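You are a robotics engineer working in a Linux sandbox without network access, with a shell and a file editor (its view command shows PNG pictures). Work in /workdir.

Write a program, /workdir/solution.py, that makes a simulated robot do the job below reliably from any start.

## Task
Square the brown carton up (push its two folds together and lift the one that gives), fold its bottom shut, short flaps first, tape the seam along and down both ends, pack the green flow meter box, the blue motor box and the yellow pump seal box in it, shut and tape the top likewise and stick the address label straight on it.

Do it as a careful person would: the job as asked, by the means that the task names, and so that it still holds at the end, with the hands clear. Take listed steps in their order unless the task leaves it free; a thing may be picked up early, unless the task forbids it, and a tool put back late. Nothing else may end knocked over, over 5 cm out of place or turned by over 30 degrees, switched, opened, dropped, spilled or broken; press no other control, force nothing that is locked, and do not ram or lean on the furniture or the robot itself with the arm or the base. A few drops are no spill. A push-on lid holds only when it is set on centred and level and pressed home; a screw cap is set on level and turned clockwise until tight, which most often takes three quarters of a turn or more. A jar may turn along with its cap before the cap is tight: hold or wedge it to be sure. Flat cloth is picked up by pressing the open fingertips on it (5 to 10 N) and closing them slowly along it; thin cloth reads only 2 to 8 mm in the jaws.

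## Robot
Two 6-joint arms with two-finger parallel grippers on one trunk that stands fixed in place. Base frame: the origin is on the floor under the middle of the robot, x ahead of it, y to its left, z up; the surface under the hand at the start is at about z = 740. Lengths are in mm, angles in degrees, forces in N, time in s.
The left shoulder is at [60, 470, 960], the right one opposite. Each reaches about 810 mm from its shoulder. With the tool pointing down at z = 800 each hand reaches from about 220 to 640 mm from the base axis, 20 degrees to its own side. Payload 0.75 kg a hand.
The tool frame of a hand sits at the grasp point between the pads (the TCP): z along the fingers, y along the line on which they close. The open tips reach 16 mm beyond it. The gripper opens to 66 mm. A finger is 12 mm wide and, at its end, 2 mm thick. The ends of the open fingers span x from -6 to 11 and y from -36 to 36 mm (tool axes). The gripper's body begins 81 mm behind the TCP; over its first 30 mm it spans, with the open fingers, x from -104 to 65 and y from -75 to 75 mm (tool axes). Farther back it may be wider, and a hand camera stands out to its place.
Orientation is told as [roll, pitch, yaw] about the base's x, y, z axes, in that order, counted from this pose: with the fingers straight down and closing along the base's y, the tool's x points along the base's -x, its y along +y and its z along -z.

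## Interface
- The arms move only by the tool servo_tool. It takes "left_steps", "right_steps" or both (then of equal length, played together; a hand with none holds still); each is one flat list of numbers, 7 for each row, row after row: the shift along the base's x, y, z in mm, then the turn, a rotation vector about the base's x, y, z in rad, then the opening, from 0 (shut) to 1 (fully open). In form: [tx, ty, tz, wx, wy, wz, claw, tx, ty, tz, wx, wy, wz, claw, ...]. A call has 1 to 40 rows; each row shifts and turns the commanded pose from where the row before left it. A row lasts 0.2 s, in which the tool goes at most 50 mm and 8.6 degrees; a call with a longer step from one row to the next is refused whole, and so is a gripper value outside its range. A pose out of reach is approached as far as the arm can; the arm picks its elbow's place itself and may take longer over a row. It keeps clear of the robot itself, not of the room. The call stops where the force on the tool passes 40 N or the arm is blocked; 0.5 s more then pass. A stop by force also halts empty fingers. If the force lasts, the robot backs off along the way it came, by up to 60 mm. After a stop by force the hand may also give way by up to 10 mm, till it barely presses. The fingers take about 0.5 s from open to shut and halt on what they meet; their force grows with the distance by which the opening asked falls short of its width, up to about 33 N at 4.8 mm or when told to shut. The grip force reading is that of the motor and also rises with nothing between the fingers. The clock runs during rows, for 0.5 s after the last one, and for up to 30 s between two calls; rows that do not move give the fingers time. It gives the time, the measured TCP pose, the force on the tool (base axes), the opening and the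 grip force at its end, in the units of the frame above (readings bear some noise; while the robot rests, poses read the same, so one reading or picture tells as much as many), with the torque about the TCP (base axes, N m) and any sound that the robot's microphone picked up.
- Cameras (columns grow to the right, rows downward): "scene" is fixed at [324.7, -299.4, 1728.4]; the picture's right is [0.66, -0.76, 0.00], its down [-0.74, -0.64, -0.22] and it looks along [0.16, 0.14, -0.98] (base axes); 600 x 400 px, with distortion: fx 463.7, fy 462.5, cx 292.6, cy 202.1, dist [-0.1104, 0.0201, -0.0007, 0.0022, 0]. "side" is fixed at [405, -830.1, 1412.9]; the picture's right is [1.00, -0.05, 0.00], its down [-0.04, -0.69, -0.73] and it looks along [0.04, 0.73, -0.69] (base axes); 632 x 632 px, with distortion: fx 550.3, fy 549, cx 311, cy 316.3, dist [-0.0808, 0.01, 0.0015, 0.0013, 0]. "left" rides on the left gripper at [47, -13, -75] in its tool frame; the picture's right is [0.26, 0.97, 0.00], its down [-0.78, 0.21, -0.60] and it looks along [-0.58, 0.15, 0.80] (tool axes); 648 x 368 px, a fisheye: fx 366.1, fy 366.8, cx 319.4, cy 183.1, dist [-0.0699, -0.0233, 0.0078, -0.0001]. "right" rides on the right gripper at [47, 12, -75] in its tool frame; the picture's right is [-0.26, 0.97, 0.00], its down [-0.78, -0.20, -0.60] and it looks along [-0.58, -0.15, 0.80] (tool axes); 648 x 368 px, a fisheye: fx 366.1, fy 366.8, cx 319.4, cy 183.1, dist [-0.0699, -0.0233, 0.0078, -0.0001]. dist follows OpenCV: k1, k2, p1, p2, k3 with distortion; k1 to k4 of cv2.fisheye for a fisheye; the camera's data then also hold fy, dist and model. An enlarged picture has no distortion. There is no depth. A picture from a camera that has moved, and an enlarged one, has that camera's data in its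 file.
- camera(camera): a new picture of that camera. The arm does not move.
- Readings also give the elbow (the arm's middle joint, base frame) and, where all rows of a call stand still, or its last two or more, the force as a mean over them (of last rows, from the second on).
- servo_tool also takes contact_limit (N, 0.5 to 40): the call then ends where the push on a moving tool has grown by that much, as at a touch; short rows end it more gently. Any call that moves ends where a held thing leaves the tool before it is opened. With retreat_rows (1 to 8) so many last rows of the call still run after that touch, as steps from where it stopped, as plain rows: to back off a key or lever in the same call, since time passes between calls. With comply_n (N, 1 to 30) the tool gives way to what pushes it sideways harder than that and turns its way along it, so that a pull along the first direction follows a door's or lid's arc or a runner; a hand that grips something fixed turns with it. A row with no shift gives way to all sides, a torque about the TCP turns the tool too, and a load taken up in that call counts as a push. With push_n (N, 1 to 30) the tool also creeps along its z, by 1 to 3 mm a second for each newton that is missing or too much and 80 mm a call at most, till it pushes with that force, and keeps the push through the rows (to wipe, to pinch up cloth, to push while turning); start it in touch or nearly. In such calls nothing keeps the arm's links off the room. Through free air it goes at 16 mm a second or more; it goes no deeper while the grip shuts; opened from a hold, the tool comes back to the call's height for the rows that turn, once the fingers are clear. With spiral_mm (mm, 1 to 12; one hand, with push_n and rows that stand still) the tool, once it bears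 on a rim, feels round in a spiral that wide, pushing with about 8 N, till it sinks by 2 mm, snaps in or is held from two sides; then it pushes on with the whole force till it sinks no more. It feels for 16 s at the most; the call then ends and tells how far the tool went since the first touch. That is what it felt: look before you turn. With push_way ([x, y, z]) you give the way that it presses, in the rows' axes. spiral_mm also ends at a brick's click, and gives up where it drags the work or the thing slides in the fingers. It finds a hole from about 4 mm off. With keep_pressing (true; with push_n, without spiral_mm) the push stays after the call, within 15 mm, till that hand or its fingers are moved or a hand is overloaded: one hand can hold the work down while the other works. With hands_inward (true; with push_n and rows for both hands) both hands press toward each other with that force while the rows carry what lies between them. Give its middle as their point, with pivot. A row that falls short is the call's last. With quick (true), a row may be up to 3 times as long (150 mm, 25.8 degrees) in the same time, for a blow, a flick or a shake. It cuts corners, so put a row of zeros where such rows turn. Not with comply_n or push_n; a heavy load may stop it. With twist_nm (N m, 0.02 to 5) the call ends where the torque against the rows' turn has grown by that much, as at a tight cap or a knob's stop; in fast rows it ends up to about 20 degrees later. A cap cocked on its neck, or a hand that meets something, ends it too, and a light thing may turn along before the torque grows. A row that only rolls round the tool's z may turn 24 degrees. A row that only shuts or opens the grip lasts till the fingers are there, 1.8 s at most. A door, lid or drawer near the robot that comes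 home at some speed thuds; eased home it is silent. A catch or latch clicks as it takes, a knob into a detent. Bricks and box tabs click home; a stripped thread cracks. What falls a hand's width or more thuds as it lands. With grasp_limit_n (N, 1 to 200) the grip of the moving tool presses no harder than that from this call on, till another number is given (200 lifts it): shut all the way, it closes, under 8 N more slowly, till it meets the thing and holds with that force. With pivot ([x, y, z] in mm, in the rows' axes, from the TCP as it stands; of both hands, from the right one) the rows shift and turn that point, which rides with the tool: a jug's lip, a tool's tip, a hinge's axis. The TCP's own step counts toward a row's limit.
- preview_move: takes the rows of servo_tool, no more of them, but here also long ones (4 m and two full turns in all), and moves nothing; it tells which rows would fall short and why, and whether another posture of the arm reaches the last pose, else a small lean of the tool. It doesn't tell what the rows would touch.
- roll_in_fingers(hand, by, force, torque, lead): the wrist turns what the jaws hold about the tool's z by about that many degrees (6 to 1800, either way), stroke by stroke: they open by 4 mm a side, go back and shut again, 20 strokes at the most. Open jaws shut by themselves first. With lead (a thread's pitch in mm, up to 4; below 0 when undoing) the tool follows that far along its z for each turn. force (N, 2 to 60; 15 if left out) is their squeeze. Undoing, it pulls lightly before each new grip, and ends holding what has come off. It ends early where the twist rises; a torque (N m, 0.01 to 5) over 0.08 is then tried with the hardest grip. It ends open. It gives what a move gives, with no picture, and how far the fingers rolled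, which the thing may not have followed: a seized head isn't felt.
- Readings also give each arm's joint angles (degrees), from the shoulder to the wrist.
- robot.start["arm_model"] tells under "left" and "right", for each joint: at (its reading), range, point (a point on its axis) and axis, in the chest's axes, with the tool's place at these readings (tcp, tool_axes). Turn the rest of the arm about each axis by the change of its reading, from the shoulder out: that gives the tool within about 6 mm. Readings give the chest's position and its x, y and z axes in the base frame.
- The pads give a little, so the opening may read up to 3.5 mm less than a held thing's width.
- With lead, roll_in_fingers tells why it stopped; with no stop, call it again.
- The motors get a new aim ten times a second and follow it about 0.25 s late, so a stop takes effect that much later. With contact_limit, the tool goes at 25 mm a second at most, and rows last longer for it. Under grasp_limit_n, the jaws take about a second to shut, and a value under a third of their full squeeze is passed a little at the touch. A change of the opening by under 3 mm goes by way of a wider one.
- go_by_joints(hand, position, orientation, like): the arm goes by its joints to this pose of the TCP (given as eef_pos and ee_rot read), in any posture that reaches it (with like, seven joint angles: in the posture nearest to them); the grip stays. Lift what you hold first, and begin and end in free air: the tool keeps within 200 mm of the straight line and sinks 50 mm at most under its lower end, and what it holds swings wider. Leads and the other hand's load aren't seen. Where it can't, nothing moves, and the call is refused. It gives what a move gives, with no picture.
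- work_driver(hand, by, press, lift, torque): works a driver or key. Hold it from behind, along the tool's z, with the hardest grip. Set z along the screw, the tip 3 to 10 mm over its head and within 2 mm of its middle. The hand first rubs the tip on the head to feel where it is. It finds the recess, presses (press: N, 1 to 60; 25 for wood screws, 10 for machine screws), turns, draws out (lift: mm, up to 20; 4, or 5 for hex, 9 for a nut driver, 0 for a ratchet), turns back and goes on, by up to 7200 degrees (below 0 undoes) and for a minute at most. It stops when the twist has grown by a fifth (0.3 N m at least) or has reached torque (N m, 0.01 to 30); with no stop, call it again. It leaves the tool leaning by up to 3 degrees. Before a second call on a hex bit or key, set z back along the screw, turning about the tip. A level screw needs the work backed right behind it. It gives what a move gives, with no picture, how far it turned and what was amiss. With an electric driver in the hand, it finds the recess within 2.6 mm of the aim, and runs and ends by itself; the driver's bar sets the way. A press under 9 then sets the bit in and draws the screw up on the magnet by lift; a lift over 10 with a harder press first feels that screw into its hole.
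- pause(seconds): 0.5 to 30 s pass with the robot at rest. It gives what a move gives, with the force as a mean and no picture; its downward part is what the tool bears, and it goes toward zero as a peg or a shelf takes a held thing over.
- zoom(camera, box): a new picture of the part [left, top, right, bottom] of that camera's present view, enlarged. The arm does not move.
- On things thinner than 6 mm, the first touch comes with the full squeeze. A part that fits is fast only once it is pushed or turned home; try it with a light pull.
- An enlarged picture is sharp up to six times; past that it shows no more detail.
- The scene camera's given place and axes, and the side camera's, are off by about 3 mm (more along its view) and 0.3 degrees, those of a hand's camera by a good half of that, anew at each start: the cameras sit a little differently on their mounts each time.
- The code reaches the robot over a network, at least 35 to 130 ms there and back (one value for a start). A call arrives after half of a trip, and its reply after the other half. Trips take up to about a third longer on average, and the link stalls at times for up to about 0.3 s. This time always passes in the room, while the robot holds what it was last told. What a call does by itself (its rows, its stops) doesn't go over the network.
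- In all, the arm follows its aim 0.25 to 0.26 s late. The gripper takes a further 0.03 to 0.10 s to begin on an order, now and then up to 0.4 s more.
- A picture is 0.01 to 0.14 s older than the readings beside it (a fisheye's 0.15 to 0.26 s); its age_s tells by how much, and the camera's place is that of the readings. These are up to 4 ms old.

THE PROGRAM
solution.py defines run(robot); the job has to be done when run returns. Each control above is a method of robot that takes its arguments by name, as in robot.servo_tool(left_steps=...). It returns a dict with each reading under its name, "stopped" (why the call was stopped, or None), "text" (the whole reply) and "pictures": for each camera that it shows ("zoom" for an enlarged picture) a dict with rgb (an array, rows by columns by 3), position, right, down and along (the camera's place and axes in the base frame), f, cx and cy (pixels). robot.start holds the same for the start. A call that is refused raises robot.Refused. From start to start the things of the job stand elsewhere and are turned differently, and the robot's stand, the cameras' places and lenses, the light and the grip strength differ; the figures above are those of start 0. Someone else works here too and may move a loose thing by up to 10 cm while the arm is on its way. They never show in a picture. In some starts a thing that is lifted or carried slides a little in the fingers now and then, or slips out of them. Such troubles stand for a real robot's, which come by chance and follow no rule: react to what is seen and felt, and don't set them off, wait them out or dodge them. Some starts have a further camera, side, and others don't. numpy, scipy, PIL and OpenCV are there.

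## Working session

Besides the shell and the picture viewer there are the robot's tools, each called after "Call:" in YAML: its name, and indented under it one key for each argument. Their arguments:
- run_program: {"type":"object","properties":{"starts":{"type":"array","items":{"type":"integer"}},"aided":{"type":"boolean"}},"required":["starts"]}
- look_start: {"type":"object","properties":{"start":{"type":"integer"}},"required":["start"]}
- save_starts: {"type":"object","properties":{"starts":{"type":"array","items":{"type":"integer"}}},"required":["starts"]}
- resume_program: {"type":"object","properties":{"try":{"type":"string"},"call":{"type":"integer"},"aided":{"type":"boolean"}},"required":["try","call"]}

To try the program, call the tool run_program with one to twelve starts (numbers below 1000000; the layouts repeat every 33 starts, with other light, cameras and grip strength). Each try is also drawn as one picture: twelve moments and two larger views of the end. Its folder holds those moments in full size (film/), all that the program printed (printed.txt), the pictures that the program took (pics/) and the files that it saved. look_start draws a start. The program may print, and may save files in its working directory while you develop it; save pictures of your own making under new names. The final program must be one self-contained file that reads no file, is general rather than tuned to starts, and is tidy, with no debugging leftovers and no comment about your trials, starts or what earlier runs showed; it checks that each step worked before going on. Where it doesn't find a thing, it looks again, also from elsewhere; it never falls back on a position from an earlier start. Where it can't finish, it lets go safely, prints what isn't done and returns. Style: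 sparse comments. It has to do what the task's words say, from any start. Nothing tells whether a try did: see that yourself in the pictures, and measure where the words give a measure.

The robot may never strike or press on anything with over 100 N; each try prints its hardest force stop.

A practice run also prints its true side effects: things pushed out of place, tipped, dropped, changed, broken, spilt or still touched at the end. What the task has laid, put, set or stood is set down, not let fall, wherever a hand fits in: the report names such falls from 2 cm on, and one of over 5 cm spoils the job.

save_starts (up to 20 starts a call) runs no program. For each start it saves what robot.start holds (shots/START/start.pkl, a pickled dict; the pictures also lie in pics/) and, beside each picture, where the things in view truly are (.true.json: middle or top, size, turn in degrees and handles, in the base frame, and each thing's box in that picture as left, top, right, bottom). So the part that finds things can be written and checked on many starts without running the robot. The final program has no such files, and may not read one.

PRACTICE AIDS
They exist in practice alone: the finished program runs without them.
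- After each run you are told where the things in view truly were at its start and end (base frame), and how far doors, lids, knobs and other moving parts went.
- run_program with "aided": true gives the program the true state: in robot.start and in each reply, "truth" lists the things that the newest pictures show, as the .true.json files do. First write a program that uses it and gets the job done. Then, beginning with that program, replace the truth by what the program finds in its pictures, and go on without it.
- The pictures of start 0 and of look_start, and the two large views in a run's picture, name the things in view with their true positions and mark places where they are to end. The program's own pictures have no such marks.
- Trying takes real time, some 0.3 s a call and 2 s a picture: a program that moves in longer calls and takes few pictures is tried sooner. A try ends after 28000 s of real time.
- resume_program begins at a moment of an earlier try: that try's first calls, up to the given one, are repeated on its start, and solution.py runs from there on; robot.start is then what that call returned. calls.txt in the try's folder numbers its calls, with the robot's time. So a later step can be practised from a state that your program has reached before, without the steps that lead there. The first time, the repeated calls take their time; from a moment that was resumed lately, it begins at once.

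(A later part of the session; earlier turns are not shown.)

```bash
cd /workdir
cat src/h_flaps.py src/i_tape.py
```

```text
# ---------------------------------------------------------------- the flaps

LONG_RESTS = (-28, 0, 30, 52, 90)
PIVOT = 23.0     # the carton is turned over about a line this far below the middle of its walls


def short_flap(box, side, angle, force=0, gap=0, up=0):
    """Shut fingertips on the near (side -1) or far (side 1) short flap."""
    inward, reach = -box.u * side, np.interp(angle, (0, 90, 140), (64, 56, 38))
    lean = np.interp(angle, (0, 60, 110), (-5, 5, 15)) if side > 0 else np.interp(angle, (90, 120), (25, 15))
    normal = Z * sin(angle) - inward * cos(angle)
    point = box(LONG * side, 12 * side, SHORT_HINGE + up) + (inward * sin(angle) + Z * cos(angle)) * reach
    return tips(point + normal * (CARD + 2 + gap), turn(np.cross(inward, Z), lean) @ down(box.yaw + 90 * side, 14), 0,
                -normal * force)


def over_shorts(box, up, force=0):
    return tips(box(0, -23, SHORT_HINGE + up), down(box.yaw + 79, 8), JAW, -Z * force)


def flap_edge(box, side, angle, push=0, press=0, up=0, back=0):
    """The slanted side of level fingers on the edge of the left (side 1) or right (side -1) long flap."""
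    R = down(box.yaw + (-56 if side > 0 else 116), np.interp(angle, (0, 45, 62), (98, 88, 78)))
    point = box(-36 * side, (SHORT + back - FLAP * sin(angle)) * side, LONG_HINGE + FLAP * cos(angle) + CARD * sin(angle) + up)
    return tips(point + R @ (-14, 0, 25), R, 0, -box.v * side * push - Z * press)


def long_flap(box, side, angle, push=0, press=0, gap=0, up=0, along=28):
    """Shut fingertips on the face of a long flap."""
    normal = box.v * side * cos(angle) + Z * sin(angle)
    point = box(-along * side, (SHORT - 62 * sin(angle)) * side, LONG_HINGE + 62 * cos(angle) + up) + normal * (CARD + 4 + gap)
    R = down(box.yaw - 56, 47) if side > 0 else down(box.yaw + 95, 36)
    return tips(point, R, 0, -box.v * side * push - Z * press)


def on_longs(where, box, *step, **place):
    return dict(left=where(box, 1, *step, **place), right=where(box, -1, *step, **place))


def over_seam(box, up=0, width=None, force=0, aside=0):
    """A fingertip on either long flap."""
    return tips(box(-45, aside - 4, LONG_HINGE + CARD + 4 + up), down(box.yaw - 27, 42), width, -Z * force)


def beside_seam(box, up=0, force=0, aside=0):
    return tips(box(5, 52 + aside, LONG_HINGE + CARD + 4 + up), down(box.yaw - 66, 50), 20, -Z * force)


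def inside_flap(box, side, angle, push=0, press=0, gap=0, up=0):
    """Shut fingers against the inner side of a long flap's edge."""
    R = down(box.yaw - 48, 42 + angle / 5) if side > 0 else down(box.yaw + 85, 30 + angle / 10)
    point = box(0, (SHORT + FLAP * sin(angle) - 13 - gap) * side, LONG_HINGE + FLAP * cos(angle) + up)
    return tips(point + R[:, 2] * 20, R, 0, box.v * side * push - Z * press)


def squeeze(box, angle, up, force=0, gap=0):
    """Both hands on the long walls: the left's shut tips are a pivot, the right's open ones turn the carton."""
    roll, middle = turn(box.v, 25 - angle), box(0, 0, up - PIVOT)
    R = turn(roll @ box.u, -25 * cos(angle)) @ roll @ axes(box.v, box.u)
    return dict(left=tips(middle + box.v * (SHORT + CARD + 4 + gap), down(box.yaw - 60, 50), 0, -box.v * force),
                right=tips(middle - box.v * (SHORT + CARD + 2 + gap), R, JAW, box.v * force))


class Folder(Opener):
    def stand(self, pose, flaps):
        self.carton, self.flaps = pose, tuple(flaps)
        points = pose.local(pose.world(carton(0, flaps, (None,) * 4).reshape(-1, 3)))
        low, high = np.r_[points.min(0)[:2], TABLE - pose.p[2]], points.max(0)
        body = Block(pose @ Pose(Z * (low[2] + LONG_HINGE) / 2), (2 * END, 2 * (SHORT + CARD), LONG_HINGE - low[2]))
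        self.things["carton"] = Cluster(pose @ Pose((low + high) / 2), high - low, panels(pose, flaps, True)[1::2] + [body])

    def fit_carton(self, views, upright):
        """The best fit of the standing carton: where and as it was, else with other flaps, else in another place."""
        lower, height = ((90,) * 4, TABLE + TOP) if upright else ((0,) * 4, TABLE + LONG_HINGE + FLAP)

        def model(x):
            return [(level(x[0], x[1], height, x[2]).world(carton(x[3], x[4:], lower)), "brown")]

        def fitted(guess):
            return fit(views, model, guess, (20, 20, 8, 2, 4, 4, 4, 4), (40, 28, 18, 12, 7, 4, 4))

        def better(old, guesses):
            new = max(map(fitted, guesses), key=lambda f: f.share, default=old)
            return new if new.share > old.share + 0.03 else old

        found = fitted((*self.carton.p[:2], self.carton.yaw, self.shear, *self.flaps))
        if found.share < 0.6:
            places = brown_places(views, height + 40, self.carton.yaw)
            found = better(found, [(*place, self.shear, *self.flaps) for place in places])
        for flaps, angles in (([4, 6], LONG_RESTS), ([4], LONG_RESTS), ([6], LONG_RESTS), ([5], (0, 80)), ([7], (0, 80))):
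            if found.share < 0.82:
                found = better(found, [np.where(np.isin(range(8), flaps), angle, found.x) for angle in angles])
        return found, level(*found.x[:2], height, wrap(found.x[2] - SEAM, 180) + SEAM)

    def see_carton(self, either=False):
        """Looks at the standing carton; either allows that it is the other way up."""
        def finder(views):
            fits = [self.fit_carton(views, upright) for upright in (self.upright, not self.upright)[:1 + either]]
            found, pose = max(fits, key=lambda f: f[0].share)
            return (found.x, pose) if found.share > 0.66 and found.length > 300 else None

        x, pose = self.search(finder, self.carton.p, "the carton")
        self.shear = x[3]
        self.stand(pose, np.roll(x[4:], 2 * (abs(wrap(pose.yaw - x[2])) > 90)))

    def stand_up(self):
        for _ in range(4):
            self.rest()
            if self.carton is not None:
                if self.fit_carton(self.look(), False)[0].share > 0.66:
                    return
                self.carton = None
            self.square_up()
            self.lift_by_flap()
        raise Trouble("the carton does not stand")

    def approach(self, **aims):
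        """Takes the hands to the carton, and makes sure that it is still there."""
        self.travel(**aims)
        found, pose = self.fit_carton(self.look(), self.upright)
        if found.length > 200 and (found.share < 0.5 or norm(pose.p - self.carton.p) > 14):
            raise Trouble("the carton has moved")

    def settle(self):
        """Looks at the carton with the hands at rest, and takes it to the work place if it has strayed."""
        for _ in range(3):
            self.rest()
            self.see_carton()
            box, up = self.carton, 2 * PIVOT * self.upright
            goal = Pose((*self.work.p[:2], box.p[2]), self.work.R)
            if norm(box.p - goal.p) < 22 and abs(box.yaw - goal.yaw) < 9:
                return
            self.approach(**squeeze(box, 184, up + 40, gap=60))
            self.glide(**squeeze(box, 184, up, gap=14), within=3)
            self.move(**series([squeeze(box, 184, up), squeeze(box, 184, up, 11)]), speed=40)
            lift = 4 if self.upright else 18
            self.move(**series([squeeze(box.toward(goal, t), 184, up + lift, 11) for t in np.linspace(0, 1, 4)]), speed=35)
            self.move(**series([squeeze(goal, 184, up - 2, 11), squeeze(goal, 184, up)]), speed=40)
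            self.glide(**series([squeeze(goal, 184, up, gap=15), squeeze(goal, 184, up + 30, gap=45)]), speed=80)
            self.stand(goal, self.flaps)
        raise Trouble("the carton does not stay at the work place")

    def fold_shorts(self):
        box, last = self.carton, 128 if self.upright else 140

        def both(angle, force=0, **place):
            return dict(left=short_flap(box, -1, angle, force, **place), right=short_flap(box, 1, angle, force, **place))

        self.approach(**both(0, gap=25, up=60))
        self.glide(**both(0, gap=18), within=3)
        for angle, force in ((0, 1.5), (15, 4), (35, 4.5), (60, 4.5), (90, 5), (115, 6), (last, 7)):
            self.move(**both(angle, force), speed=70)
        self.wait(6)
        self.move(**series([both(115, 2), both(90, gap=30)]), speed=100)
        self.glide(**both(90, gap=115))
        self.stand(box, (self.flaps[0], 80, self.flaps[2], 80))

    def crease_longs(self):
        """Bends the long flaps in by their edges, the first while the right hand holds the short ones down."""
        box, (left, right) = self.carton, self.both
        steps = ((0, 0, 1), (8, 2.5, 4), (18, 2.5, 4), (30, 2, 4), (42, 2, 4), (52, 1.5, 4.5), (62, 1, 4.5))
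        self.approach(left=flap_edge(box, 1, 0, up=50, back=30))
        self.send(right, over_shorts(box, 115))
        self.glide(flap_edge(box, 1, 0, up=15), over_shorts(box, 40), within=3)
        self.go(right, over_shorts(box, -1, 3), speed=60)
        for step in steps[:5]:
            self.go(left, flap_edge(box, 1, *step), speed=60)
        self.fly(right, [Aim(over_shorts(box, 115).pose - box.v * 10), Aim(over_shorts(box, 130).pose - box.v * 80)])
        for step in steps[5:]:
            self.go(left, flap_edge(box, 1, *step), speed=60)
        self.fly(right, [flap_edge(box, -1, 0, up=50, back=20), flap_edge(box, -1, 0, up=15)], within=3)
        for step in steps:
            self.go(right, flap_edge(box, -1, *step), speed=60)
        self.wait(2)
        self.glide(**series([on_longs(flap_edge, box, 38, up=5), on_longs(flap_edge, box, 28, up=22, back=10),
                             on_longs(long_flap, box, 30, gap=35, up=25)]), speed=100)
        self.stand(box, (32, 86, 32, 86))

    def press_longs(self):
        box = self.carton
        self.glide(**on_longs(long_flap, box, 32, gap=15), within=3)
        for step in ((32, 1, 1), (44, 1.5, 2), (56, 2, 4), (68, 1.5, 6), (80, 1, 6.5), (90, 0, 7.5)):
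            self.move(**on_longs(long_flap, box, *step), speed=60)
        self.wait(3)
        self.glide(**series([on_longs(long_flap, box, 65), on_longs(long_flap, box, 45, gap=25),
                             on_longs(long_flap, box, 30, gap=45, up=20)]), speed=90)
        self.stand(box, (52, 86, 52, 86))

    def shut(self):
        """Folds the short flaps, then the long ones, from whatever state they are in."""
        for _ in range(7):
            self.settle()
            longs, shorts = self.flaps[::2], self.flaps[1::2]
            if min(longs) > 42:
                return
            if min(longs) < -14:
                self.unsplay()
            elif min(shorts) < 50 and max(longs) < 16:
                self.fold_shorts()
            elif min(longs) < 20:
                self.crease_longs()
                self.press_longs()
            else:
                self.approach(**on_longs(long_flap, self.carton, 30, gap=45, up=25))
                self.press_longs()
        raise Trouble("the flaps do not stay folded")

    def turn_over(self):
        self.see_carton(either=True)
        if not self.upright:
            self.settle()
            self.roll_over()
            self.rest()
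            self.see_carton(either=True)
        if not self.upright:
            raise Trouble("the carton did not turn over")

    def roll_over(self):
        box, drop = self.carton, FLAP - CARD - 2 * PIVOT
        self.approach(**squeeze(box, 0, 40, gap=60))
        self.glide(**squeeze(box, 0, 0, gap=14), within=3)
        self.move(**series([squeeze(box, 0, 0), squeeze(box, 0, 0, 12)]), speed=40)
        for angle, up in ((0, 25), (10, 50), (45, 66), (90, 66), (135, 58), (170, 28), (184, -8), (184, -drop - 2)):
            self.move(**squeeze(box, angle, up, 12), speed=45, rate=33)
        self.move(**squeeze(box, 184, -drop))
        self.glide(**series([squeeze(box, 184, -drop, gap=15), squeeze(box, 184, 0, gap=45)]), speed=80)
        self.shear = -self.shear
        self.stand(box + Z * (CARD - FLAP), (0, 0, 0, 0))

    def splay(self):
        """Bends the long flaps outward, so that a hand fits between them."""
        box = self.carton

        def both(*step, **place):
            return on_longs(inside_flap, box, *step, **place)

        self.approach(**both(0, gap=10, up=55))
        self.glide(**both(0, gap=12), within=3)
        for step in ((0, 1, 0), (12, 4, 2), (28, 4, 3), (44, 3, 3), (52, 2.5, 3)):
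            self.move(**both(*step), speed=60)
        self.glide(**series([both(28, gap=10), both(20, gap=10, up=60)]), speed=100)
        self.stand(box, (-28, 0, -28, 0))

    def unsplay(self):
        box = self.carton

        def both(*step, **place):
            return on_longs(long_flap, box, *step, along=0, **place)

        start = min(self.flaps[0], self.flaps[2])
        self.approach(**both(start, gap=45, up=20))
        self.glide(**both(start, gap=18), within=3)
        for step in ((start, 1), (-10, 3), (10, 3.5, 1)):
            self.move(**both(*step), speed=60)
        self.glide(**series([both(-5, gap=15), both(-5, gap=40, up=40)]), speed=100)
        self.stand(box, (0, 0, 0, 0))

# ---------------------------------------------------------------- the tape

GUN_GRASP = Pose((-40, -17, -5), down(0, 47, 180))      # the handle's tail bears against the hand
GUN_PARTS = {"roll": Block(Pose(ROLL), (106, 106, 58)), "handle": Block(Pose(HANDLE), (128, 28, 30)),
             "nose": Block(Pose((118, -34, 0)), (72, 60, 58))}


class Taper(Folder):
    def lay_gun(self, pose):
        self.gun = pose
        self.things.update({name: Block(pose @ part.pose, part.size) for name, part in GUN_PARTS.items()})

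    def hold_gun(self, grasp):
        self.held[self.right] = "gun", Block(grasp.inverse(), NONE)
        points = np.vstack([part.points() for part in GUN_PARTS.values()])
        self.right.take_up(grasp.local(points), 3.5, grasp.local(ROLLER))

    def gun_grasp(self):
        """At the handle, twisted a little where the wrist would be at its end; the jaws then turn the gun."""
        blocks = self.obstacles(*GUN_PARTS)[2:]
        for twist in (0, 4, -4, 8, -8, 12, -12, 16, -16):
            pose = self.gun @ Pose(GUN_GRASP.p, turn(Z, twist) @ GUN_GRASP.R)
            way = [self.right.ik(pose + Z * up) for up in (0, 45, 90)]
            if all(q is not None and self.right.slack(q) > 4 and q[3] * way[0][3] > 0 for q in way):
                return pose if clearance(pose.world(self.right.cloud(JAW)), blocks + [PLATFORM]) > 3 else None
        return None

    def find_gun(self):
        self.lay_gun(self.search(lambda views: find_gun(self.masked(views)), self.gun.p, "the tape gun"))

    def slide_gun(self, place):
        """Takes the lying gun by its handle from above and slides it to the place."""
        arm, blocks = self.right, self.obstacles(*GUN_PARTS)
        poses = [self.gun.toward(place, t) for t in np.linspace(0, 1, 7)]
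        ways = [list(itertools.takewhile(lambda p: min(self.fits(arm, p + Z * up, blocks) for up in (0, 60)) > 3,
                                         [pose @ Pose((x, HANDLE[1], 2), down(head, tilt, roll)) for pose in poses]))
                for x in (-60, -100) for head, tilt in ((0, 5), (0, 25), (180, 15)) for roll in (0, 180)]
        way = max(ways, key=len)
        if len(way) < 2:
            raise Trouble("the right hand does not reach the tape gun")
        self.send(arm, Aim(way[0] + Z * 60, JAW))
        self.fly(arm, Aim(way[0] + Z * 40), within=3)
        self.go(arm, Aim(way[0]), speed=70)
        if self.grip(arm, 0) > 15:
            self.go(arm, [Aim(pose + Z * 2) for pose in way], speed=80)
        self.grip(arm, JAW)
        self.fly(arm, Aim(arm.goal + Z * 60))
        self.lay_gun(poses[len(way) - 1])

    def take_gun(self):
        arm = self.right
        for _ in range(5):
            self.rest(arm)
            self.find_gun()
            was, pose = self.gun, self.gun_grasp()
            if pose is None:
                self.gun_home = self.gun_home or was
                self.slide_gun(level(*self.gun_home.p, np.clip(self.gun_home.yaw, -10, 15)))
                continue
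            self.send(arm, Aim(pose + Z * 90, JAW))
            views = self.masked(self.look(arm))
            self.gun = find_gun(views[-1:], was) or find_gun(views, was) or was + Z * 100
            pose = self.gun_grasp()
            if pose is None or norm(self.gun.p - was.p) > 25:
                continue
            self.gun_home = self.gun_home or self.gun
            self.send(arm, Aim(pose + Z * 50), *GUN_PARTS)
            self.fly(arm, Aim(pose + Z * 40), within=2.5)
            self.go(arm, Aim(pose), speed=70)
            if 17 < self.grip(arm, 0) < 27:
                self.hold_gun(Pose(GUN_GRASP.p, turn(Y, -4) @ GUN_GRASP.R))
                for name in GUN_PARTS:
                    del self.things[name]
                self.fly(arm, [Aim(pose + Z * 8), Aim(pose + Z * 16), Aim(pose + Z * 90)], speed=80)
                return
            self.grip(arm, JAW)
            self.fly(arm, Aim(pose + Z * 90))
        raise Trouble("the right hand does not get hold of the tape gun")

    def see_gun(self):
        """Finds from the left hand's picture how the gun sits in the right."""
        grasp = self.held[self.right][1].pose.inverse()

        def pose(x):
            return self.right.pose @ grasp.inverse() @ Pose(grasp.p) @ nudge(x) @ Pose(-grasp.p)

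        found = fit([self.view("left")], lambda x: gun_model(pose(x)), np.zeros(6), (7, 1, 3, 1.2, 6, 0.6),
                    (40, 28, 18, 12, 7, 4, 4))
        if found.share > 0.35 and found.length > 120:
            self.hold_gun(pose(found.x).inverse() @ self.right.pose)

    def put_gun(self):
        arm = self.right
        pose = self.gun_home @ self.held[arm][1].pose.inverse()
        self.send(arm, Aim(pose + Z * 60), speed=170)
        self.fly(arm, Aim(pose + Z * 25), within=4)
        self.go(arm, Aim(pose, None, -Z * 5), speed=40)
        self.release(arm, JAW)
        self.lay_gun(self.gun_home)
        self.fly(arm, Aim(pose + Z * 90), speed=100)

    def roller(self, u, w, lean, push=0, press=0, aside=0):
        """The roller's axis over the seam, w above the top, the handle leaning toward the near end."""
        box = self.carton
        R = box.R @ turn(Y, -lean) @ np.column_stack([-Z, X, -Y])
        gun = Pose(box(u, aside, TOP + w) - R @ ROLLER, R)
        return Aim(gun @ self.held[self.right][1].pose.inverse(), None, box.u * push - Z * press)

    def roll(self, way, push, press=0):
        """Presses the roller on at the first (u, w, lean) and rolls on. Gives how often the tape was heard to unroll."""
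        self.heard = ""
        self.go(self.right, [self.roller(*place, push, press) for place in way], speed=25)
        return 0 if "snap" in self.heard else self.heard.count("rip")

    def lay_strip(self):
        """One strip from the far end over the seam to the near end. False if it did not stick all along."""
        left, right, roller, far, box = self.left, self.right, self.roller, END + WHEEL, self.carton
        self.send(right, roller(far + 35, 30, 13), speed=170)
        self.approach(left=over_seam(box, 75, JAW, aside=15))
        self.see_gun()
        self.glide(over_seam(box, 55, JAW), roller(far + 30, 20, 11), within=3)
        self.go(left, [over_seam(box, 40), over_seam(box, 15, JAW, 6), over_seam(box, 0, 50, 11)], speed=60)
        self.see_gun()
        self.fly(right, [roller(far + 28, -57, 10), roller(far + 16, -57, 10)], within=2.5)
        heard = [self.roll([(far, -57, 10), (far, -3, 10)], -4)]
        self.go(right, [roller(far, 10, 11, -3), roller(far - 4, 22, 12, -1), roller(END - 8, 22, 13, -0.5)], speed=30)
        heard += [self.roll([(END - 10, WHEEL, 14), (45, WHEEL, 15)], -1, 6.5)]
        self.fly(left, [over_seam(box, 25), over_seam(box, 40, aside=110), beside_seam(box, 30, aside=40),
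                        beside_seam(box, 15)])
        self.go(left, beside_seam(box, force=12), speed=60)
        heard += [self.roll([(35, WHEEL, 17), (-95, WHEEL, 40)], -1.5, 6.5)]
        self.go(right, [roller(-END - 4, WHEEL, 42, -2, 3), roller(-far - 8, 6, 46, -2, 1), roller(-far - 14, -6, 51, -1, 1),
                        roller(-far - 8, -12, 54, 0, 1)], speed=35)
        heard += [self.roll([(-far, -14, 55), (-far, -58, 55)], 4.6, 1)]
        for out in range(25, 170, 20):
            self.go(right, roller(-far - out, min(-48 + out * 0.6, 20), 45), speed=50)
            if "snap" in self.heard:
                break
        self.glide([beside_seam(box, 25), beside_seam(box, 60, aside=100)], [roller(-far - 70, 40, 40), roller(-far - 30, 90, 30)])
        self.stand(box, (90, 90, 90, 90))
        return all(np.greater_equal(heard, (2, 2, 5, 2)))

    def taped(self):
        """Whether tape, or its glare, shows on both sides of the seam from end to end."""
        strip, card = (self.carton.world(grid(np.arange(-100, 101, 4), (-v, v), TOP)) for v in (7, 55))
        shown = np.zeros(strip.shape[:2])
        for view in self.look():
            light = sample(view.light, view.project(strip)) / np.nanmedian(sample(view.light, view.project(card)))
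            shown = np.fmax(shown, np.maximum(view.at("tape", strip), ramp(light, 1.1, 1.25)))
        return (shown < 0.4).sum(0).max() <= 4

    def tape(self):
        for _ in range(4):
            if self.gun_home:
                self.return_gun()
            self.settle()
            if self.strips and (self.strips[-1] or len(self.strips) > 1) and self.taped():
                self.strips = []
                return
            if len(self.strips) < 3:
                self.take_gun()
                self.strips.append(self.lay_strip())
        raise Trouble("the tape does not hold the flaps")

    def return_gun(self):
        for _ in range(4):
            if self.right in self.held:
                self.rest(self.left)
                self.put_gun()
            self.rest()
            self.find_gun()
            if norm(self.gun.p - self.gun_home.p) < 22 and abs(wrap(self.gun.yaw - self.gun_home.yaw)) < 12:
                self.gun_home = None
                return
            self.slide_gun(self.gun_home)
        raise Trouble("the tape gun does not get back to its place")
```

```bash
cd /workdir; cat src/b_arms.py; grep -h MARK runs/079_*/log.txt | tr '\n' ';'
```

```text
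# ---------------------------------------------------------------- the arms

UPPER, ELBOW_SET, FORE, HAND, TIP, JAW = 305.9, 11.31, 300.0, 199.7, 16.0, 66.0
REACH = 599.0
LIMITS = vec([-172, -101, 6, -172, -102, -172], [172, 68, 174, 172, 123, 172])
STIFFNESS = vec(70, 250, 180, 28, 45, 6.5) * np.pi / 180     # N m per degree
FRICTION = vec(0.27, 0.66, 0.5, 0.22, 0.15, 0.36)            # degrees by which a joint trails
SAG = vec(0, 3.3, 1.3, 5.3, 3.5, 0)                          # degrees per metre of lever
REST = vec(-25, -18, 112, 0, 80, 0)
BODY = [frustum((-22, 28, -76, 76, -78), (-22, 28, -76, 76, -110), (3, 8, 2)),
        frustum((28, 62, -28, 28, -74), (28, 62, -28, 28, -96), (2, 3, 2)),
        frustum((-107, -54, -27, 27, -93), (-117, -30, -27, 27, -116), (4, 3, 2)),
        frustum((-100, -30, -27, 27, -126), (-80, -30, -27, 27, -136), (3, 3, 2)),
        frustum((-35, 35, -35, 35, -110), (-35, 35, -35, 35, -225), (3, 3, 5))]

Aim = namedtuple("Aim", "pose width force", defaults=(None, NONE))


def tips(point, R, width=None, force=NONE):
    return Aim(Pose(point - TIP * R[:, 2], R), width, force)


def series(steps):
    return {hand: [step[hand] for step in steps] for hand in steps[0]}


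def fingers(width):
    w = width / 2
    one = frustum((-6, 6, w, w + 2, TIP), (-28, 28, w, w + 30, -56), (3, 2, 7))
    return [one, one * (1, -1, 1)]


def reading(reply, hand):
    roll, pitch, yaw = reply[hand + "_ee_rot"]
    return Pose(reply[hand + "_eef_pos"], turn(Z, yaw) @ turn(Y, pitch) @ turn(X, roll) @ down(0))


class Arm:
    """One arm. Its true joint angles differ from the read ones by a bias and a flex, both found from pictures."""

    def __init__(self, hand, reply):
        self.hand, self.side = hand, 1 if hand == "right" else -1
        self.shoulder = vec(*reply["arm_model"][hand]["point"][1]) + reply["chest position"]
        self.error, self.way = np.zeros(10), np.zeros(6)
        self.take_up()
        self.read(reply)
        self.lens = self.told.inverse() @ camera_pose(reply["pictures"][hand])
        self.opening = self.width
        self.anchor()

    def take_up(self, points=np.zeros((0, 3)), weight=0.0, nose=NONE):
        """Notes what the hand holds: points through it, its weight, and the point with which it presses."""
        self.carried, self.weight, self.nose = points, weight, nose

    def read(self, reply):
        self.told = reading(reply, self.hand)
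        self.q = np.delete(vec(*reply[self.hand + "_joint angles"]), 2)
        self.width = reply[self.hand + "_width"]

    def chain(self, q):
        """The tool's pose, and a point and the axis of each joint."""
        waist = turn(Z, self.side * q[0])
        elbow = self.shoulder + waist @ (sin(q[1] + ELBOW_SET), 0, cos(q[1] + ELBOW_SET)) * UPPER
        fore = waist @ turn(Y, q[1] + q[2]) @ turn(Z, self.side * q[3])
        wrist = elbow + fore[:, 2] * FORE
        R = fore @ turn(Y, q[4]) @ turn(Z, self.side * q[5])
        return (Pose(wrist + R[:, 2] * HAND, R), vec(self.shoulder, self.shoulder, elbow, wrist, wrist, wrist),
                vec(Z * self.side, waist[:, 1], waist[:, 1], fore[:, 2] * self.side, fore[:, 1], R[:, 2] * self.side))

    def fk(self, q):
        return self.chain(q)[0]

    def stretch(self, pose):
        return norm(pose(0, 0, -HAND) - self.shoulder)

    def ik(self, pose, bend=1):
        """Joint angles with the wrist bent the given way, or None."""
        w = pose(0, 0, -HAND) - self.shoulder
        d = norm(w)
        if not 150 < d < REACH + 3:
            return None
        lift = 90 - np.degrees(np.arcsin(w[2] / d))
        upper = lift - np.degrees(np.arccos((UPPER ** 2 + d * d - FORE ** 2) / (2 * UPPER * d))) - ELBOW_SET
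        fore = lift + np.degrees(np.arccos((FORE ** 2 + d * d - UPPER ** 2) / (2 * FORE * d)))
        M = (turn(Z, heading(w)) @ turn(Y, fore)).T @ pose.R
        q = vec(self.side * heading(w), upper, fore - upper, self.side * heading(bend * M[:, 2]),
                bend * np.degrees(np.arccos(np.clip(M[2, 2], -1, 1))),
                self.side * heading(bend * M[2] * (-1, 1, 1)))
        return q if self.slack(q) > 0 else None

    def slack(self, q):
        """How far the joints are from their ends and the wrist from straight."""
        read = q - self.error[:6]
        return min((read - LIMITS[0]).min(), (LIMITS[1] - read).min(), read[4] * np.sign(q[4]) - 5)

    def lean(self, pose, limit=REACH - 6):
        """The pose, tilted away from the shoulder as far as the reach needs."""
        axis = np.cross(pose.p - self.shoulder, Z)
        for angle in range(0, 70, 2):
            leaning = Pose(pose.p, turn(axis, angle) @ pose.R)
            if self.stretch(leaning) < limit:
                break
        return leaning

    def levers(self, q):
        pose, points, axis = self.chain(q)
        elbow, wrist, hand = points[2], points[3], pose(0, 0, 90 - HAND)
        masses = vec(hand, (elbow + wrist + hand) / 3, (wrist + hand) / 2, hand, hand, hand)
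        return (np.cross(masses - points, -Z) * axis).sum(1) / 1000

    def bias(self, levers, error=None):
        error = self.error if error is None else error
        return error[:6] + np.r_[0, error[6:10], 0] * (levers - (0, 0.3, 0.2, 0, 0, 0))

    @property
    def actual(self):
        return self.q + self.bias(self.levers(self.q))

    @property
    def pose(self):
        return self.fk(self.actual) @ self.fk(self.q).inverse() @ self.told

    @property
    def tip(self):
        return self.pose(0, 0, TIP)

    def cloud(self, width=None):
        return np.vstack(BODY + fingers(self.opening if width is None else width) + [self.carried])

    def give(self, q, force):
        """How far the joints' commands lie from q while the tool is there and exerts the force, friction aside."""
        (pose, points, axis), levers = self.chain(q), self.levers(q)
        moment = np.cross(pose(*self.nose) - points, force) + np.cross(pose(*self.nose / 3) - points, Z * self.weight)
        torque = (moment * axis).sum(1) / 1000
        return torque / STIFFNESS - SAG * levers - self.bias(levers)

    def anchor(self):
        """At rest in free air the readings tell where the command stands."""
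        self.joints, self.force = self.actual, NONE
        self.drive = self.joints + self.give(self.joints, NONE)
        self.sent = self.fk(self.drive + FRICTION * self.way)

    def command(self, q, force):
        drive = q + self.give(q, force)
        self.way = np.clip(self.way + (drive - self.drive) / 0.08, -1, 1)
        self.joints, self.force, self.drive = q, force, drive
        return self.fk(drive + FRICTION * self.way)

    @property
    def goal(self):
        return self.fk(self.joints)


class Arms:
    def __init__(self, robot):
        self.robot = robot
        self.left, self.right = (Arm(hand, robot.start) for hand in HANDS)
        self.both = (self.left, self.right)
        self.heard = ""

    def take(self, reply):
        for arm in self.both:
            arm.read(reply)
        self.heard += " ".join(re.findall(r"heard.*", reply["text"]))
        return reply

    def wait(self, seconds):
        self.take(self.robot.pause(seconds=seconds))

    def play(self, tracks, **options):
        """Runs lists of (joints, width, force), an entry to a row. False if the call was stopped."""
        poses = {arm: [arm.sent] + [arm.command(q, force) for q, _, force in track] for arm, track in tracks.items()}
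        rows = {arm: [] for arm in tracks}
        for i in range(len(next(iter(tracks.values())))):
            steps = {arm: (P[i + 1].p - P[i].p, between(P[i].R, P[i + 1].R)) for arm, P in poses.items()}
            n = int(max(max(norm(shift) / 49.5, norm(angle) / 8.5) for shift, angle in steps.values())) + 1
            for arm, (shift, angle) in steps.items():
                rows[arm] += [np.r_[shift / n, np.radians(angle) / n, np.clip(tracks[arm][i][1] / JAW, 0, 1)]] * n
        for first in range(0, len(next(iter(rows.values()))), 40):
            steps = {arm.hand + "_steps": np.ravel(r[first:first + 40]).tolist() for arm, r in rows.items()}
            stopped = self.take(self.robot.servo_tool(**steps, **options))["stopped"]
            if stopped:
                found = re.search(r"row (\d+)", stopped)
                for arm, r in rows.items():
                    self.halted(arm, r[:first + (int(found[1]) if found else 1)], "row's line" in stopped)
                if "left the tool" in stopped:
                    raise Slipped("a thing slipped out of the fingers")
                if "as was asked" not in stopped:
                    raise Trouble("the %s" % stopped.split(";")[0].replace("stopped", "arm stopped", 1))
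                return False
        for arm in tracks:
            arm.sent, arm.opening = poses[arm][-1], tracks[arm][-1][1]
        return True

    @staticmethod
    def halted(arm, rows, on_line):
        sent = arm.sent
        for row in rows:
            sent = Pose(sent.p + row[:3], spin(np.degrees(row[3:6])) @ sent.R)
        line = rows[-1][:3]
        arm.anchor()
        arm.opening = rows[-1][6] * JAW
        arm.sent = sent + line * ((arm.told.p - sent.p) @ line) / (line @ line + 1e-9) if on_line else arm.told

    def move(self, left=None, right=None, speed=120, rate=36, **options):
        """Takes each hand along straight lines through its aims. Lists for two hands are played together."""
        ways = {arm: way if isinstance(way, list) else [way] for arm, way in zip(self.both, (left, right)) if way}
        last = {arm: Aim(arm.goal, arm.opening, arm.force) for arm in ways}
        tracks = {arm: [] for arm in ways}
        for i in range(max(map(len, ways.values()))):
            aims = {arm: way[min(i, len(way) - 1)] for arm, way in ways.items()}
            n = int(max(max(norm(a.pose.p - last[arm].pose.p) / speed, norm(a.force - last[arm].force) / 25,
                            norm(between(last[arm].pose.R, a.pose.R)) / rate) for arm, a in aims.items()) * 5) + 1
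            for arm, aim in aims.items():
                was = last[arm]
                last[arm] = aim = aim._replace(width=was.width if aim.width is None else aim.width)
                for t in np.arange(1, n + 1) / n:
                    q = arm.ik(arm.lean(was.pose.toward(aim.pose, t), REACH), np.sign(arm.joints[4]))
                    if q is None or np.abs(q - (tracks[arm][-1][0] if tracks[arm] else arm.joints)).max() > 60:
                        raise Trouble("the %s hand cannot reach %s" % (arm.hand, aim.pose.p.round()))
                    tracks[arm].append((q, aim.width, was.force + (aim.force - was.force) * t))
        return self.play(tracks, **options)

    def go(self, arm, way, **options):
        return self.move(**{arm.hand: way}, **options)

    def glide(self, left=None, right=None, within=None, **options):
        """A move that ends in free air; with a tolerance, what is left of the error is taken out."""
        ways = {arm: way for arm, way in zip(self.both, (left, right)) if way}
        for _ in range(3):
            self.move(**{arm.hand: way for arm, way in ways.items()}, **options)
            goals = {arm: arm.goal for arm in ways}
            for arm in ways:
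                arm.anchor()
            ways = {arm: Aim(g) for arm, g in goals.items() if within and norm(g.p - arm.pose.p) > within}
            if not ways:
                break

    def fly(self, arm, way, **options):
        self.glide(**{arm.hand: way}, **options)

    def sweep(self, routes, speed=210, rate=38):
        """Takes arms through lists of joint angles, in free air."""
        tracks = {arm: [] for arm in routes}
        for arm, route in routes.items():
            for q0, q1 in zip([arm.joints] + route, route):
                P = [arm.fk(q) for q in np.linspace(q0, q1, 6)]
                n = int(25 * max(max(norm(b.p - a.p) / speed, norm(between(a.R, b.R)) / rate)
                                 for a, b in zip(P, P[1:]))) + 1
                tracks[arm] += [(q, arm.opening, NONE) for q in np.linspace(q0, q1, n + 1)[1:]]
        n = max(map(len, tracks.values())) + 1
        self.play({arm: track + track[-1:] * (n - len(track)) for arm, track in tracks.items()})
        for arm in routes:
            arm.anchor()

    def grip(self, arm, width):
        self.play({arm: [(arm.joints, width, arm.force)] * 2})
        return arm.width
MARK survey 47 t 58;MARK square 173 t 240;MARK stand 189 t 267;MARK shut1 249 t 360;MARK tape1 302 t 464;MARK flip 327 t 503;MARK pack 499 t 758;MARK shut2 631 t 959;MARK survey 48 t 61;MARK square 195 t 280;MARK stand 211 t 305;MARK shut1 271 t 396;MARK survey 47 t 57;MARK square 137 t 188;MARK stand 153 t 214;MARK shut1 212 t 305;MARK survey 48 t 59;MARK square 141 t 199;MARK stand 157 t 225;MARK shut1 214 t 313;MARK tape1 266 t 420;MARK flip 313 t 490;MARK survey 48 t 59;MARK square 187 t 259;MARK stand 203 t 284;MARK shut1 263 t 373;MARK tape1 316 t 480;MARK flip 339 t 515;MARK survey 47 t 55;MARK square 228 t 334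;MARK stand 244 t 360;MARK shut1 302 t 452;MARK tape1 417 t 640;MARK flip 441 t 676;MARK pack 571 t 876;MARK survey 47 t 56;MARK square 161 t 226;MARK stand 177 t 253;MARK shut1 234 t 348;MARK tape1 289 t 459;MARK flip 312 t 498;MARK survey 48 t 57;MARK square 178 t 252;MARK stand 194 t 278;MARK shut1 254 t 370;MARK tape1 307 t 476;MARK flip 355 t 548;
```

```bash
cd /workdir; for s in 4 14 0; do echo == $s; awk '/MARK tape1/{f=1} f{print} /MARK flip|TROUBLE/{if(f&&c++>=0)exit}' runs/079_start$s/log.txt | cut -c1-200 | grep -v -E 'see_carton|search|rest:' | head -24; done
```

```text
== 4
MARK tape1 307 t 476
  fit finder False 0.87 2187 389 -140 -34 0 85 87 87 86 0.1s | c 388 -140 871 y146 t90 bb=90
  fit finder True 0.78 1734 388 -142 -34 -1 5 2 2 1 1.4s | c 388 -140 871 y146 t90 bb=90
  fit finder False 0.87 2206 389 -140 -34 0 84 86 86 86 0.1s | c 388 -140 871 y146 t90 bb=90
#312 483s approach:1553 L 472 -6 899 e -2 -8 2 r0 w0 f15 | R 302 -275 895 e 1 1 -2 r0 w66 f3 | c 388 -140 871 y146 t90 bb=90 fb=90 lb=90 lw=90 rb=90 
  fit approach False 0.85 1595 389 -141 -34 0 84 87 83 86 0.1s | c 388 -140 871 y146 t90 bb=90 fb=90 lb=90 lw=90 rb=90
#315 485s roll_over:1655 L 446 -44 859 e 2 4 1 r0 w0 f3 | R 327 -236 855 e 1 -1 2 r0 w66 f7 | c 388 -140 871 y146 t90 bb=90 fb=90 lb=90 lw=90 rb=90 
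#316 485s roll_over:1655 L 446 -44 859 e 2 1 -0 r1 w0 f14 | c 388 -140 871 y146 t90 bb=90 fb=90 lb=90 lw=90 rb=90 
#317 487s roll_over:1656 L 439 -56 859 e 3 1 5 r1 w0 f21 F -7 -10 0 | R 335 -225 855 e 2 1 4 r1 w66 f20 F 7 10 0 | c 389 -139 873 y146 t89 bb=90 fb=90 lb=90 lw=90 rb=90 
#318 488s roll_over:1658 L 439 -56 884 e -2 3 -8 r2 w0 f17 F -7 -10 0 | R 335 -225 880 e 2 1 4 r2 w66 f11 F 7 10 0 | c 385 -135 890 y149 t83 bb=90 fb=90 lb=90 lw=90 rb=90 
#319 489s roll_over:1658 L 439 -56 909 e -2 2 -11 r2 w0 f19 F -7 -10 0 | R 334 -224 905 e 3 0 7 r2 w66 f12 F 7 10 0 | c 384 -135 912 y151 t79 bb=90 fb=90 lb=90 lw=90 rb=90 
#320 491s roll_over:1658 L 439 -56 925 e -2 2 -5 r2 w0 f16 F -7 -10 0 | R 331 -223 920 e -2 2 0 r1 w66 f13 F 7 10 0 | c 376 -131 922 y150 t84 bb=90 fb=90 lb=90 lw=90 rb=90 
#321 493s roll_over:1658 L 439 -56 925 e -5 0 -1 r2 w0 f15 F -7 -10 0 | R 332 -225 915 e -1 1 -2 r0 w66 f17 F 7 10 0 | c 368 -131 912 y-154 t89 bb=90 fb=90 lb=90 lw=90 rb=90 
#322 495s roll_over:1658 L 439 -56 917 e -4 -0 2 r1 w0 f14 F -7 -10 0 | R 336 -226 909 e 3 -2 1 r1 w66 f18 F 7 10 0 | c 373 -136 892 y-32 t89 bb=90 fb=90 lb=90 lw=90 rb=90 
#323 497s roll_over:1658 L 439 -56 887 e -5 1 -1 r1 w0 f14 F -7 -10 0 | R 336 -225 882 e 2 -1 3 r1 w66 f15 F 7 10 0 | c 382 -142 854 y-32 t87 bb=90 fb=90 lb=90 lw=90 rb=90 
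#324 499s roll_over:1658 L 439 -56 851 e -5 1 -1 r2 w0 f15 F -7 -10 0 | R 335 -225 847 e 0 -1 1 r0 w66 f14 F 7 10 0 | c 386 -144 817 y-33 t87 bb=90 fb=90 lb=90 lw=90 rb=90 
#325 500s roll_over:1658 L 439 -56 825 e -4 1 -0 r2 w0 f16 F -7 -10 0 | R 335 -225 821 e 0 0 2 r1 w66 f24 F 7 10 0 | c 387 -142 796 y-34 t90 bb=90 fb=90 lb=90 lw=90 rb=90 
#326 501s roll_over:1659 L 439 -56 827 e -7 2 -8 r1 w0 f10 | R 335 -225 823 e -2 -0 2 r0 w66 f10 | c 384 -142 792 y-33 t90 bb=90 fb=90 lb=90 lw=90 rb=90 
#327 502s roll_over:1660 L 464 -18 859 e -3 1 -4 r1 w0 f17 | R 310 -262 855 e -3 1 2 r0 w66 f9 | c 384 -142 792 y-33 t90 bb=90 fb=90 lb=90 lw=90 rb=90 
#328 509s turn_over:1647 L 318 590 1044 e -4 1 3 r0 w0 f8 | R 318 -590 1044 e -1 1 1 r0 w66 f5 | C 430 -74 792 y-33 
  fit finder True 0.79 1854 387 -142 -33 0 8 3 2 3 0.8s | C 430 -74 792 y-33
  fit finder False 0.80 1771 387 -141 -34 0 91 78 89 2 1.4s | C 430 -74 792 y-33
TROUBLE Trouble('the carton did not turn over') turn_over:1650
== 14
MARK tape1 266 t 420
  fit finder False 0.85 2357 379 -134 -31 1 81 1 79 75 0.9s | c 380 -136 871 y148 t90 bb=90
  fit finder True 0.70 1586 382 -135 -32 1 1 1 -0 -2 1.0s | c 380 -136 871 y148 t90 bb=90
  fit finder False 0.84 2216 379 -134 -31 1 75 -1 77 71 0.9s | c 380 -136 871 y148 t90 bb=90
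#271 428s approach:1553 L 457 4 899 e -3 0 1 r0 w0 f14 | R 298 -272 895 e -0 -2 -3 r1 w66 f4 | c 380 -136 871 y148 t90 bb=90 fb=90 lb=90 lw=90 rb=90 
  fit approach False 0.80 2127 379 -134 -32 1 89 1 86 70 0.9s | c 380 -136 871 y148 t90 bb=90 fb=90 lb=90 lw=90 rb=90
#274 430s roll_over:1655 L 433 -35 859 e 1 0 -0 r0 w0 f16 | R 322 -233 855 e -1 -0 2 r0 w66 f8 | c 380 -136 871 y148 t90 bb=90 fb=90 lb=90 lw=90 rb=90 
#275 432s roll_over:1656 L 425 -47 859 e 1 -1 2 r2 w0 f21 F -6 -10 0 | R 330 -221 855 e 2 1 3 r1 w66 f21 F 6 10 0 | c 381 -134 873 y149 t89 bb=90 fb=90 lb=90 lw=90 rb=90 
#276 433s roll_over:1658 L 425 -47 884 e -2 1 -11 r2 w0 f16 F -6 -10 0 | R 330 -221 880 e 5 2 4 r2 w66 f12 F 6 10 0 | c 380 -130 888 y152 t82 bb=90 fb=90 lb=90 lw=90 rb=90 
#277 434s roll_over:1658 L 425 -47 909 e -4 1 -13 r2 w0 f17 F -6 -10 0 | R 329 -220 905 e 4 2 7 r2 w66 f10 F 6 10 0 | c 377 -130 912 y153 t79 bb=90 fb=90 lb=90 lw=90 rb=90 
#278 436s roll_over:1658 L 425 -47 925 e -2 -0 -8 r2 w0 f17 F -6 -10 0 | R 325 -219 920 e 0 3 1 r1 w66 f14 F 6 10 0 | c 369 -127 922 y153 t84 bb=90 fb=90 lb=90 lw=90 rb=90 
#279 438s roll_over:1658 L 425 -47 925 e -4 -1 -5 r2 w0 f15 F -6 -10 0 | R 326 -221 915 e 0 2 -2 r1 w66 f18 F 6 10 0 | c 364 -127 911 y-129 t88 bb=90 fb=90 lb=90 lw=90 rb=90 
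#280 440s roll_over:1658 L 425 -47 917 e -3 -2 -0 r1 w0 f14 F -6 -10 0 | R 331 -222 909 e 3 1 0 r1 w66 f19 F 6 10 0 | c 364 -129 892 y-31 t89 bb=90 fb=90 lb=90 lw=90 rb=90 
#281 442s roll_over:1658 L 425 -47 887 e -3 -1 -1 r1 w0 f14 F -6 -10 0 | R 330 -221 882 e 5 -0 2 r1 w66 f14 F 6 10 0 | c 377 -136 855 y-31 t87 bb=90 fb=90 lb=90 lw=90 rb=90 
#282 443s roll_over:1658 L 425 -47 851 e -3 -2 1 r1 w0 f14 F -6 -10 0 | R 329 -221 847 e 2 1 2 r1 w66 f15 F 6 10 0 | c 381 -138 819 y-31 t88 bb=90 fb=90 lb=90 lw=90 rb=90 
#283 445s roll_over:1658 L 425 -47 825 e -2 -1 2 r1 w0 f16 F -6 -10 0 | R 329 -221 821 e 1 3 2 r1 w66 f23 F 6 10 0 | c 380 -136 796 y-32 t90 bb=90 fb=90 lb=90 lw=90 rb=90 
#284 446s roll_over:1659 L 425 -47 827 e -2 2 -4 r2 w0 f5 | R 329 -221 823 e -0 2 1 r0 w66 f10 | c 379 -136 792 y-32 t90 bb=90 fb=90 lb=90 lw=90 rb=90 
#285 447s roll_over:1660 L 449 -9 859 e 3 0 -3 r1 w0 f16 | R 306 -259 855 e -1 4 1 r0 w66 f9 | c 379 -136 792 y-32 t90 bb=90 fb=90 lb=90 lw=90 rb=90 
#286 453s turn_over:1647 L 318 590 1044 e -1 -1 1 r0 w0 f9 | R 318 -590 1044 e 0 -3 1 r1 w66 f6 | C 422 -66 792 y-32 
  fit finder True 0.81 1973 381 -133 -32 0 3 1 1 1 0.8s | C 422 -66 792 y-32
  fit finder False 0.91 2210 380 -133 -31 0 89 2 89 19 0.7s | C 422 -66 792 y-32
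TROUBLE Trouble('the carton did not turn over') turn_over:1650
== 0
MARK tape1 302 t 464
  fit finder False 0.79 1864 400 -137 -32 1 90 90 91 88 0.9s | c 400 -140 871 y147 t90 bb=90
  fit finder True 0.64 1275 404 -139 -32 1 3 90 -7 -2 1.1s | c 400 -140 871 y147 t90 bb=90
  fit finder False 0.79 1872 400 -137 -32 1 90 90 91 88 0.8s | c 400 -140 871 y147 t90 bb=90
#307 472s approach:1553 L 480 -0 899 e -2 -5 2 r1 w0 f15 | R 317 -274 895 e -4 -0 -10 r1 w66 f4 | c 400 -140 871 y147 t90 bb=90 fb=90 lb=90 lw=90 rb=90 
  fit approach False 0.81 2101 400 -137 -32 1 90 87 91 85 0.9s | c 400 -140 871 y147 t90 bb=90 fb=90 lb=90 lw=90 rb=90
#310 474s roll_over:1655 L 455 -39 859 e 3 2 3 r0 w0 f9 | R 342 -235 855 e 3 -0 1 r0 w66 f7 | c 400 -140 871 y147 t90 bb=90 fb=90 lb=90 lw=90 rb=90 
#311 475s roll_over:1655 L 455 -39 859 e 0 2 -2 r1 w0 f5 | c 400 -140 871 y147 t90 bb=90 fb=90 lb=90 lw=90 rb=90 
#312 476s roll_over:1655 L 455 -39 859 e -3 0 -2 r1 w0 f13 | c 400 -140 871 y147 t90 bb=90 fb=90 lb=90 lw=90 rb=90 
#313 478s roll_over:1656 L 447 -51 859 e -1 -4 7 r1 w0 f15 F -6 -10 0 | R 349 -223 855 e 1 1 3 r1 w66 f18 F 6 10 0 | c 401 -139 872 y148 t90 bb=90 fb=90 lb=90 lw=90 rb=90 
#314 479s roll_over:1658 L 447 -51 884 e -3 -2 -6 r2 w0 f16 F -6 -10 0 | R 349 -223 880 e 3 2 5 r1 w66 f12 F 6 10 0 | c 400 -136 892 y151 t84 bb=90 fb=90 lb=90 lw=90 rb=90 
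#315 480s roll_over:1658 L 447 -51 909 e -5 -2 -5 r2 w0 f16 F -6 -10 0 | R 348 -223 905 e 2 1 6 r1 w66 f12 F 6 10 0 | c 398 -135 916 y151 t83 bb=90 fb=90 lb=90 lw=90 rb=90 
#316 482s roll_over:1658 L 447 -51 925 e -3 -3 -4 r2 w0 f15 F -6 -10 0 | R 345 -221 920 e -0 3 3 r1 w66 f12 F 6 10 0 | c 389 -131 926 y151 t84 bb=90 fb=90 lb=90 lw=90 rb=90 
#317 484s roll_over:1658 L 447 -51 925 e -7 -5 -1 r2 w0 f13 F -6 -10 0 | R 346 -223 915 e -1 3 -0 r1 w66 f16 F 6 10 0 | c 378 -129 914 y-118 t89 bb=90 fb=90 lb=90 lw=90 rb=90 
#318 486s roll_over:1658 L 447 -51 917 e -6 -6 4 r1 w0 f13 F -6 -10 0 | R 350 -225 909 e 2 -0 2 r1 w66 f16 F 6 10 0 | c 384 -133 894 y-32 t90 bb=90 fb=90 lb=90 lw=90 rb=90 
#319 488s roll_over:1658 L 447 -51 887 e -6 -5 4 r1 w0 f14 F -6 -10 0 | R 350 -224 882 e 2 1 4 r1 w66 f13 F 6 10 0 | c 393 -138 857 y-32 t89 bb=90 fb=90 lb=90 lw=90 rb=90 
#320 490s roll_over:1658 L 447 -51 851 e -9 -4 -0 r2 w0 f17 F -6 -10 0 | R 349 -223 847 e 0 1 2 r1 w66 f13 F 6 10 0 | c 396 -142 816 y-32 t88 bb=90 fb=90 lb=90 lw=90 rb=90 
#321 491s roll_over:1658 L 447 -51 825 e -7 -3 1 r2 w0 f19 F -6 -10 0 | R 349 -223 821 e 2 2 4 r1 w66 f22 F 6 10 0 | c 398 -140 796 y-33 t90 bb=90 fb=90 lb=90 lw=90 rb=90 
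#322 492s roll_over:1659 L 447 -51 827 e 2 2 -0 r0 w0 f9 | R 349 -223 823 e -2 0 1 r0 w66 f10 | c 394 -138 792 y-32 t90 bb=90 fb=90 lb=90 lw=90 rb=90 
#323 494s roll_over:1660 L 472 -13 859 e 3 1 -3 r0 w0 f15 | R 325 -261 855 e -1 1 3 r0 w66 f9 | c 394 -138 792 y-32 t90 bb=90 fb=90 lw=90 rb=90 
#324 500s turn_over:1647 L 318 590 1044 e -2 -1 4 r0 w0 f8 | R 318 -590 1044 e -3 2 -1 r0 w66 f5 | C 437 -69 792 y-32 
  fit finder True 0.85 1592 395 -136 -32 -0 3 1 90 1 0.6s | C 437 -69 792 y-32
  fit finder False 0.81 2045 394 -137 -32 -1 91 6 89 80 1.1s | C 437 -69 792 y-32
MARK flip 327 t 503
```

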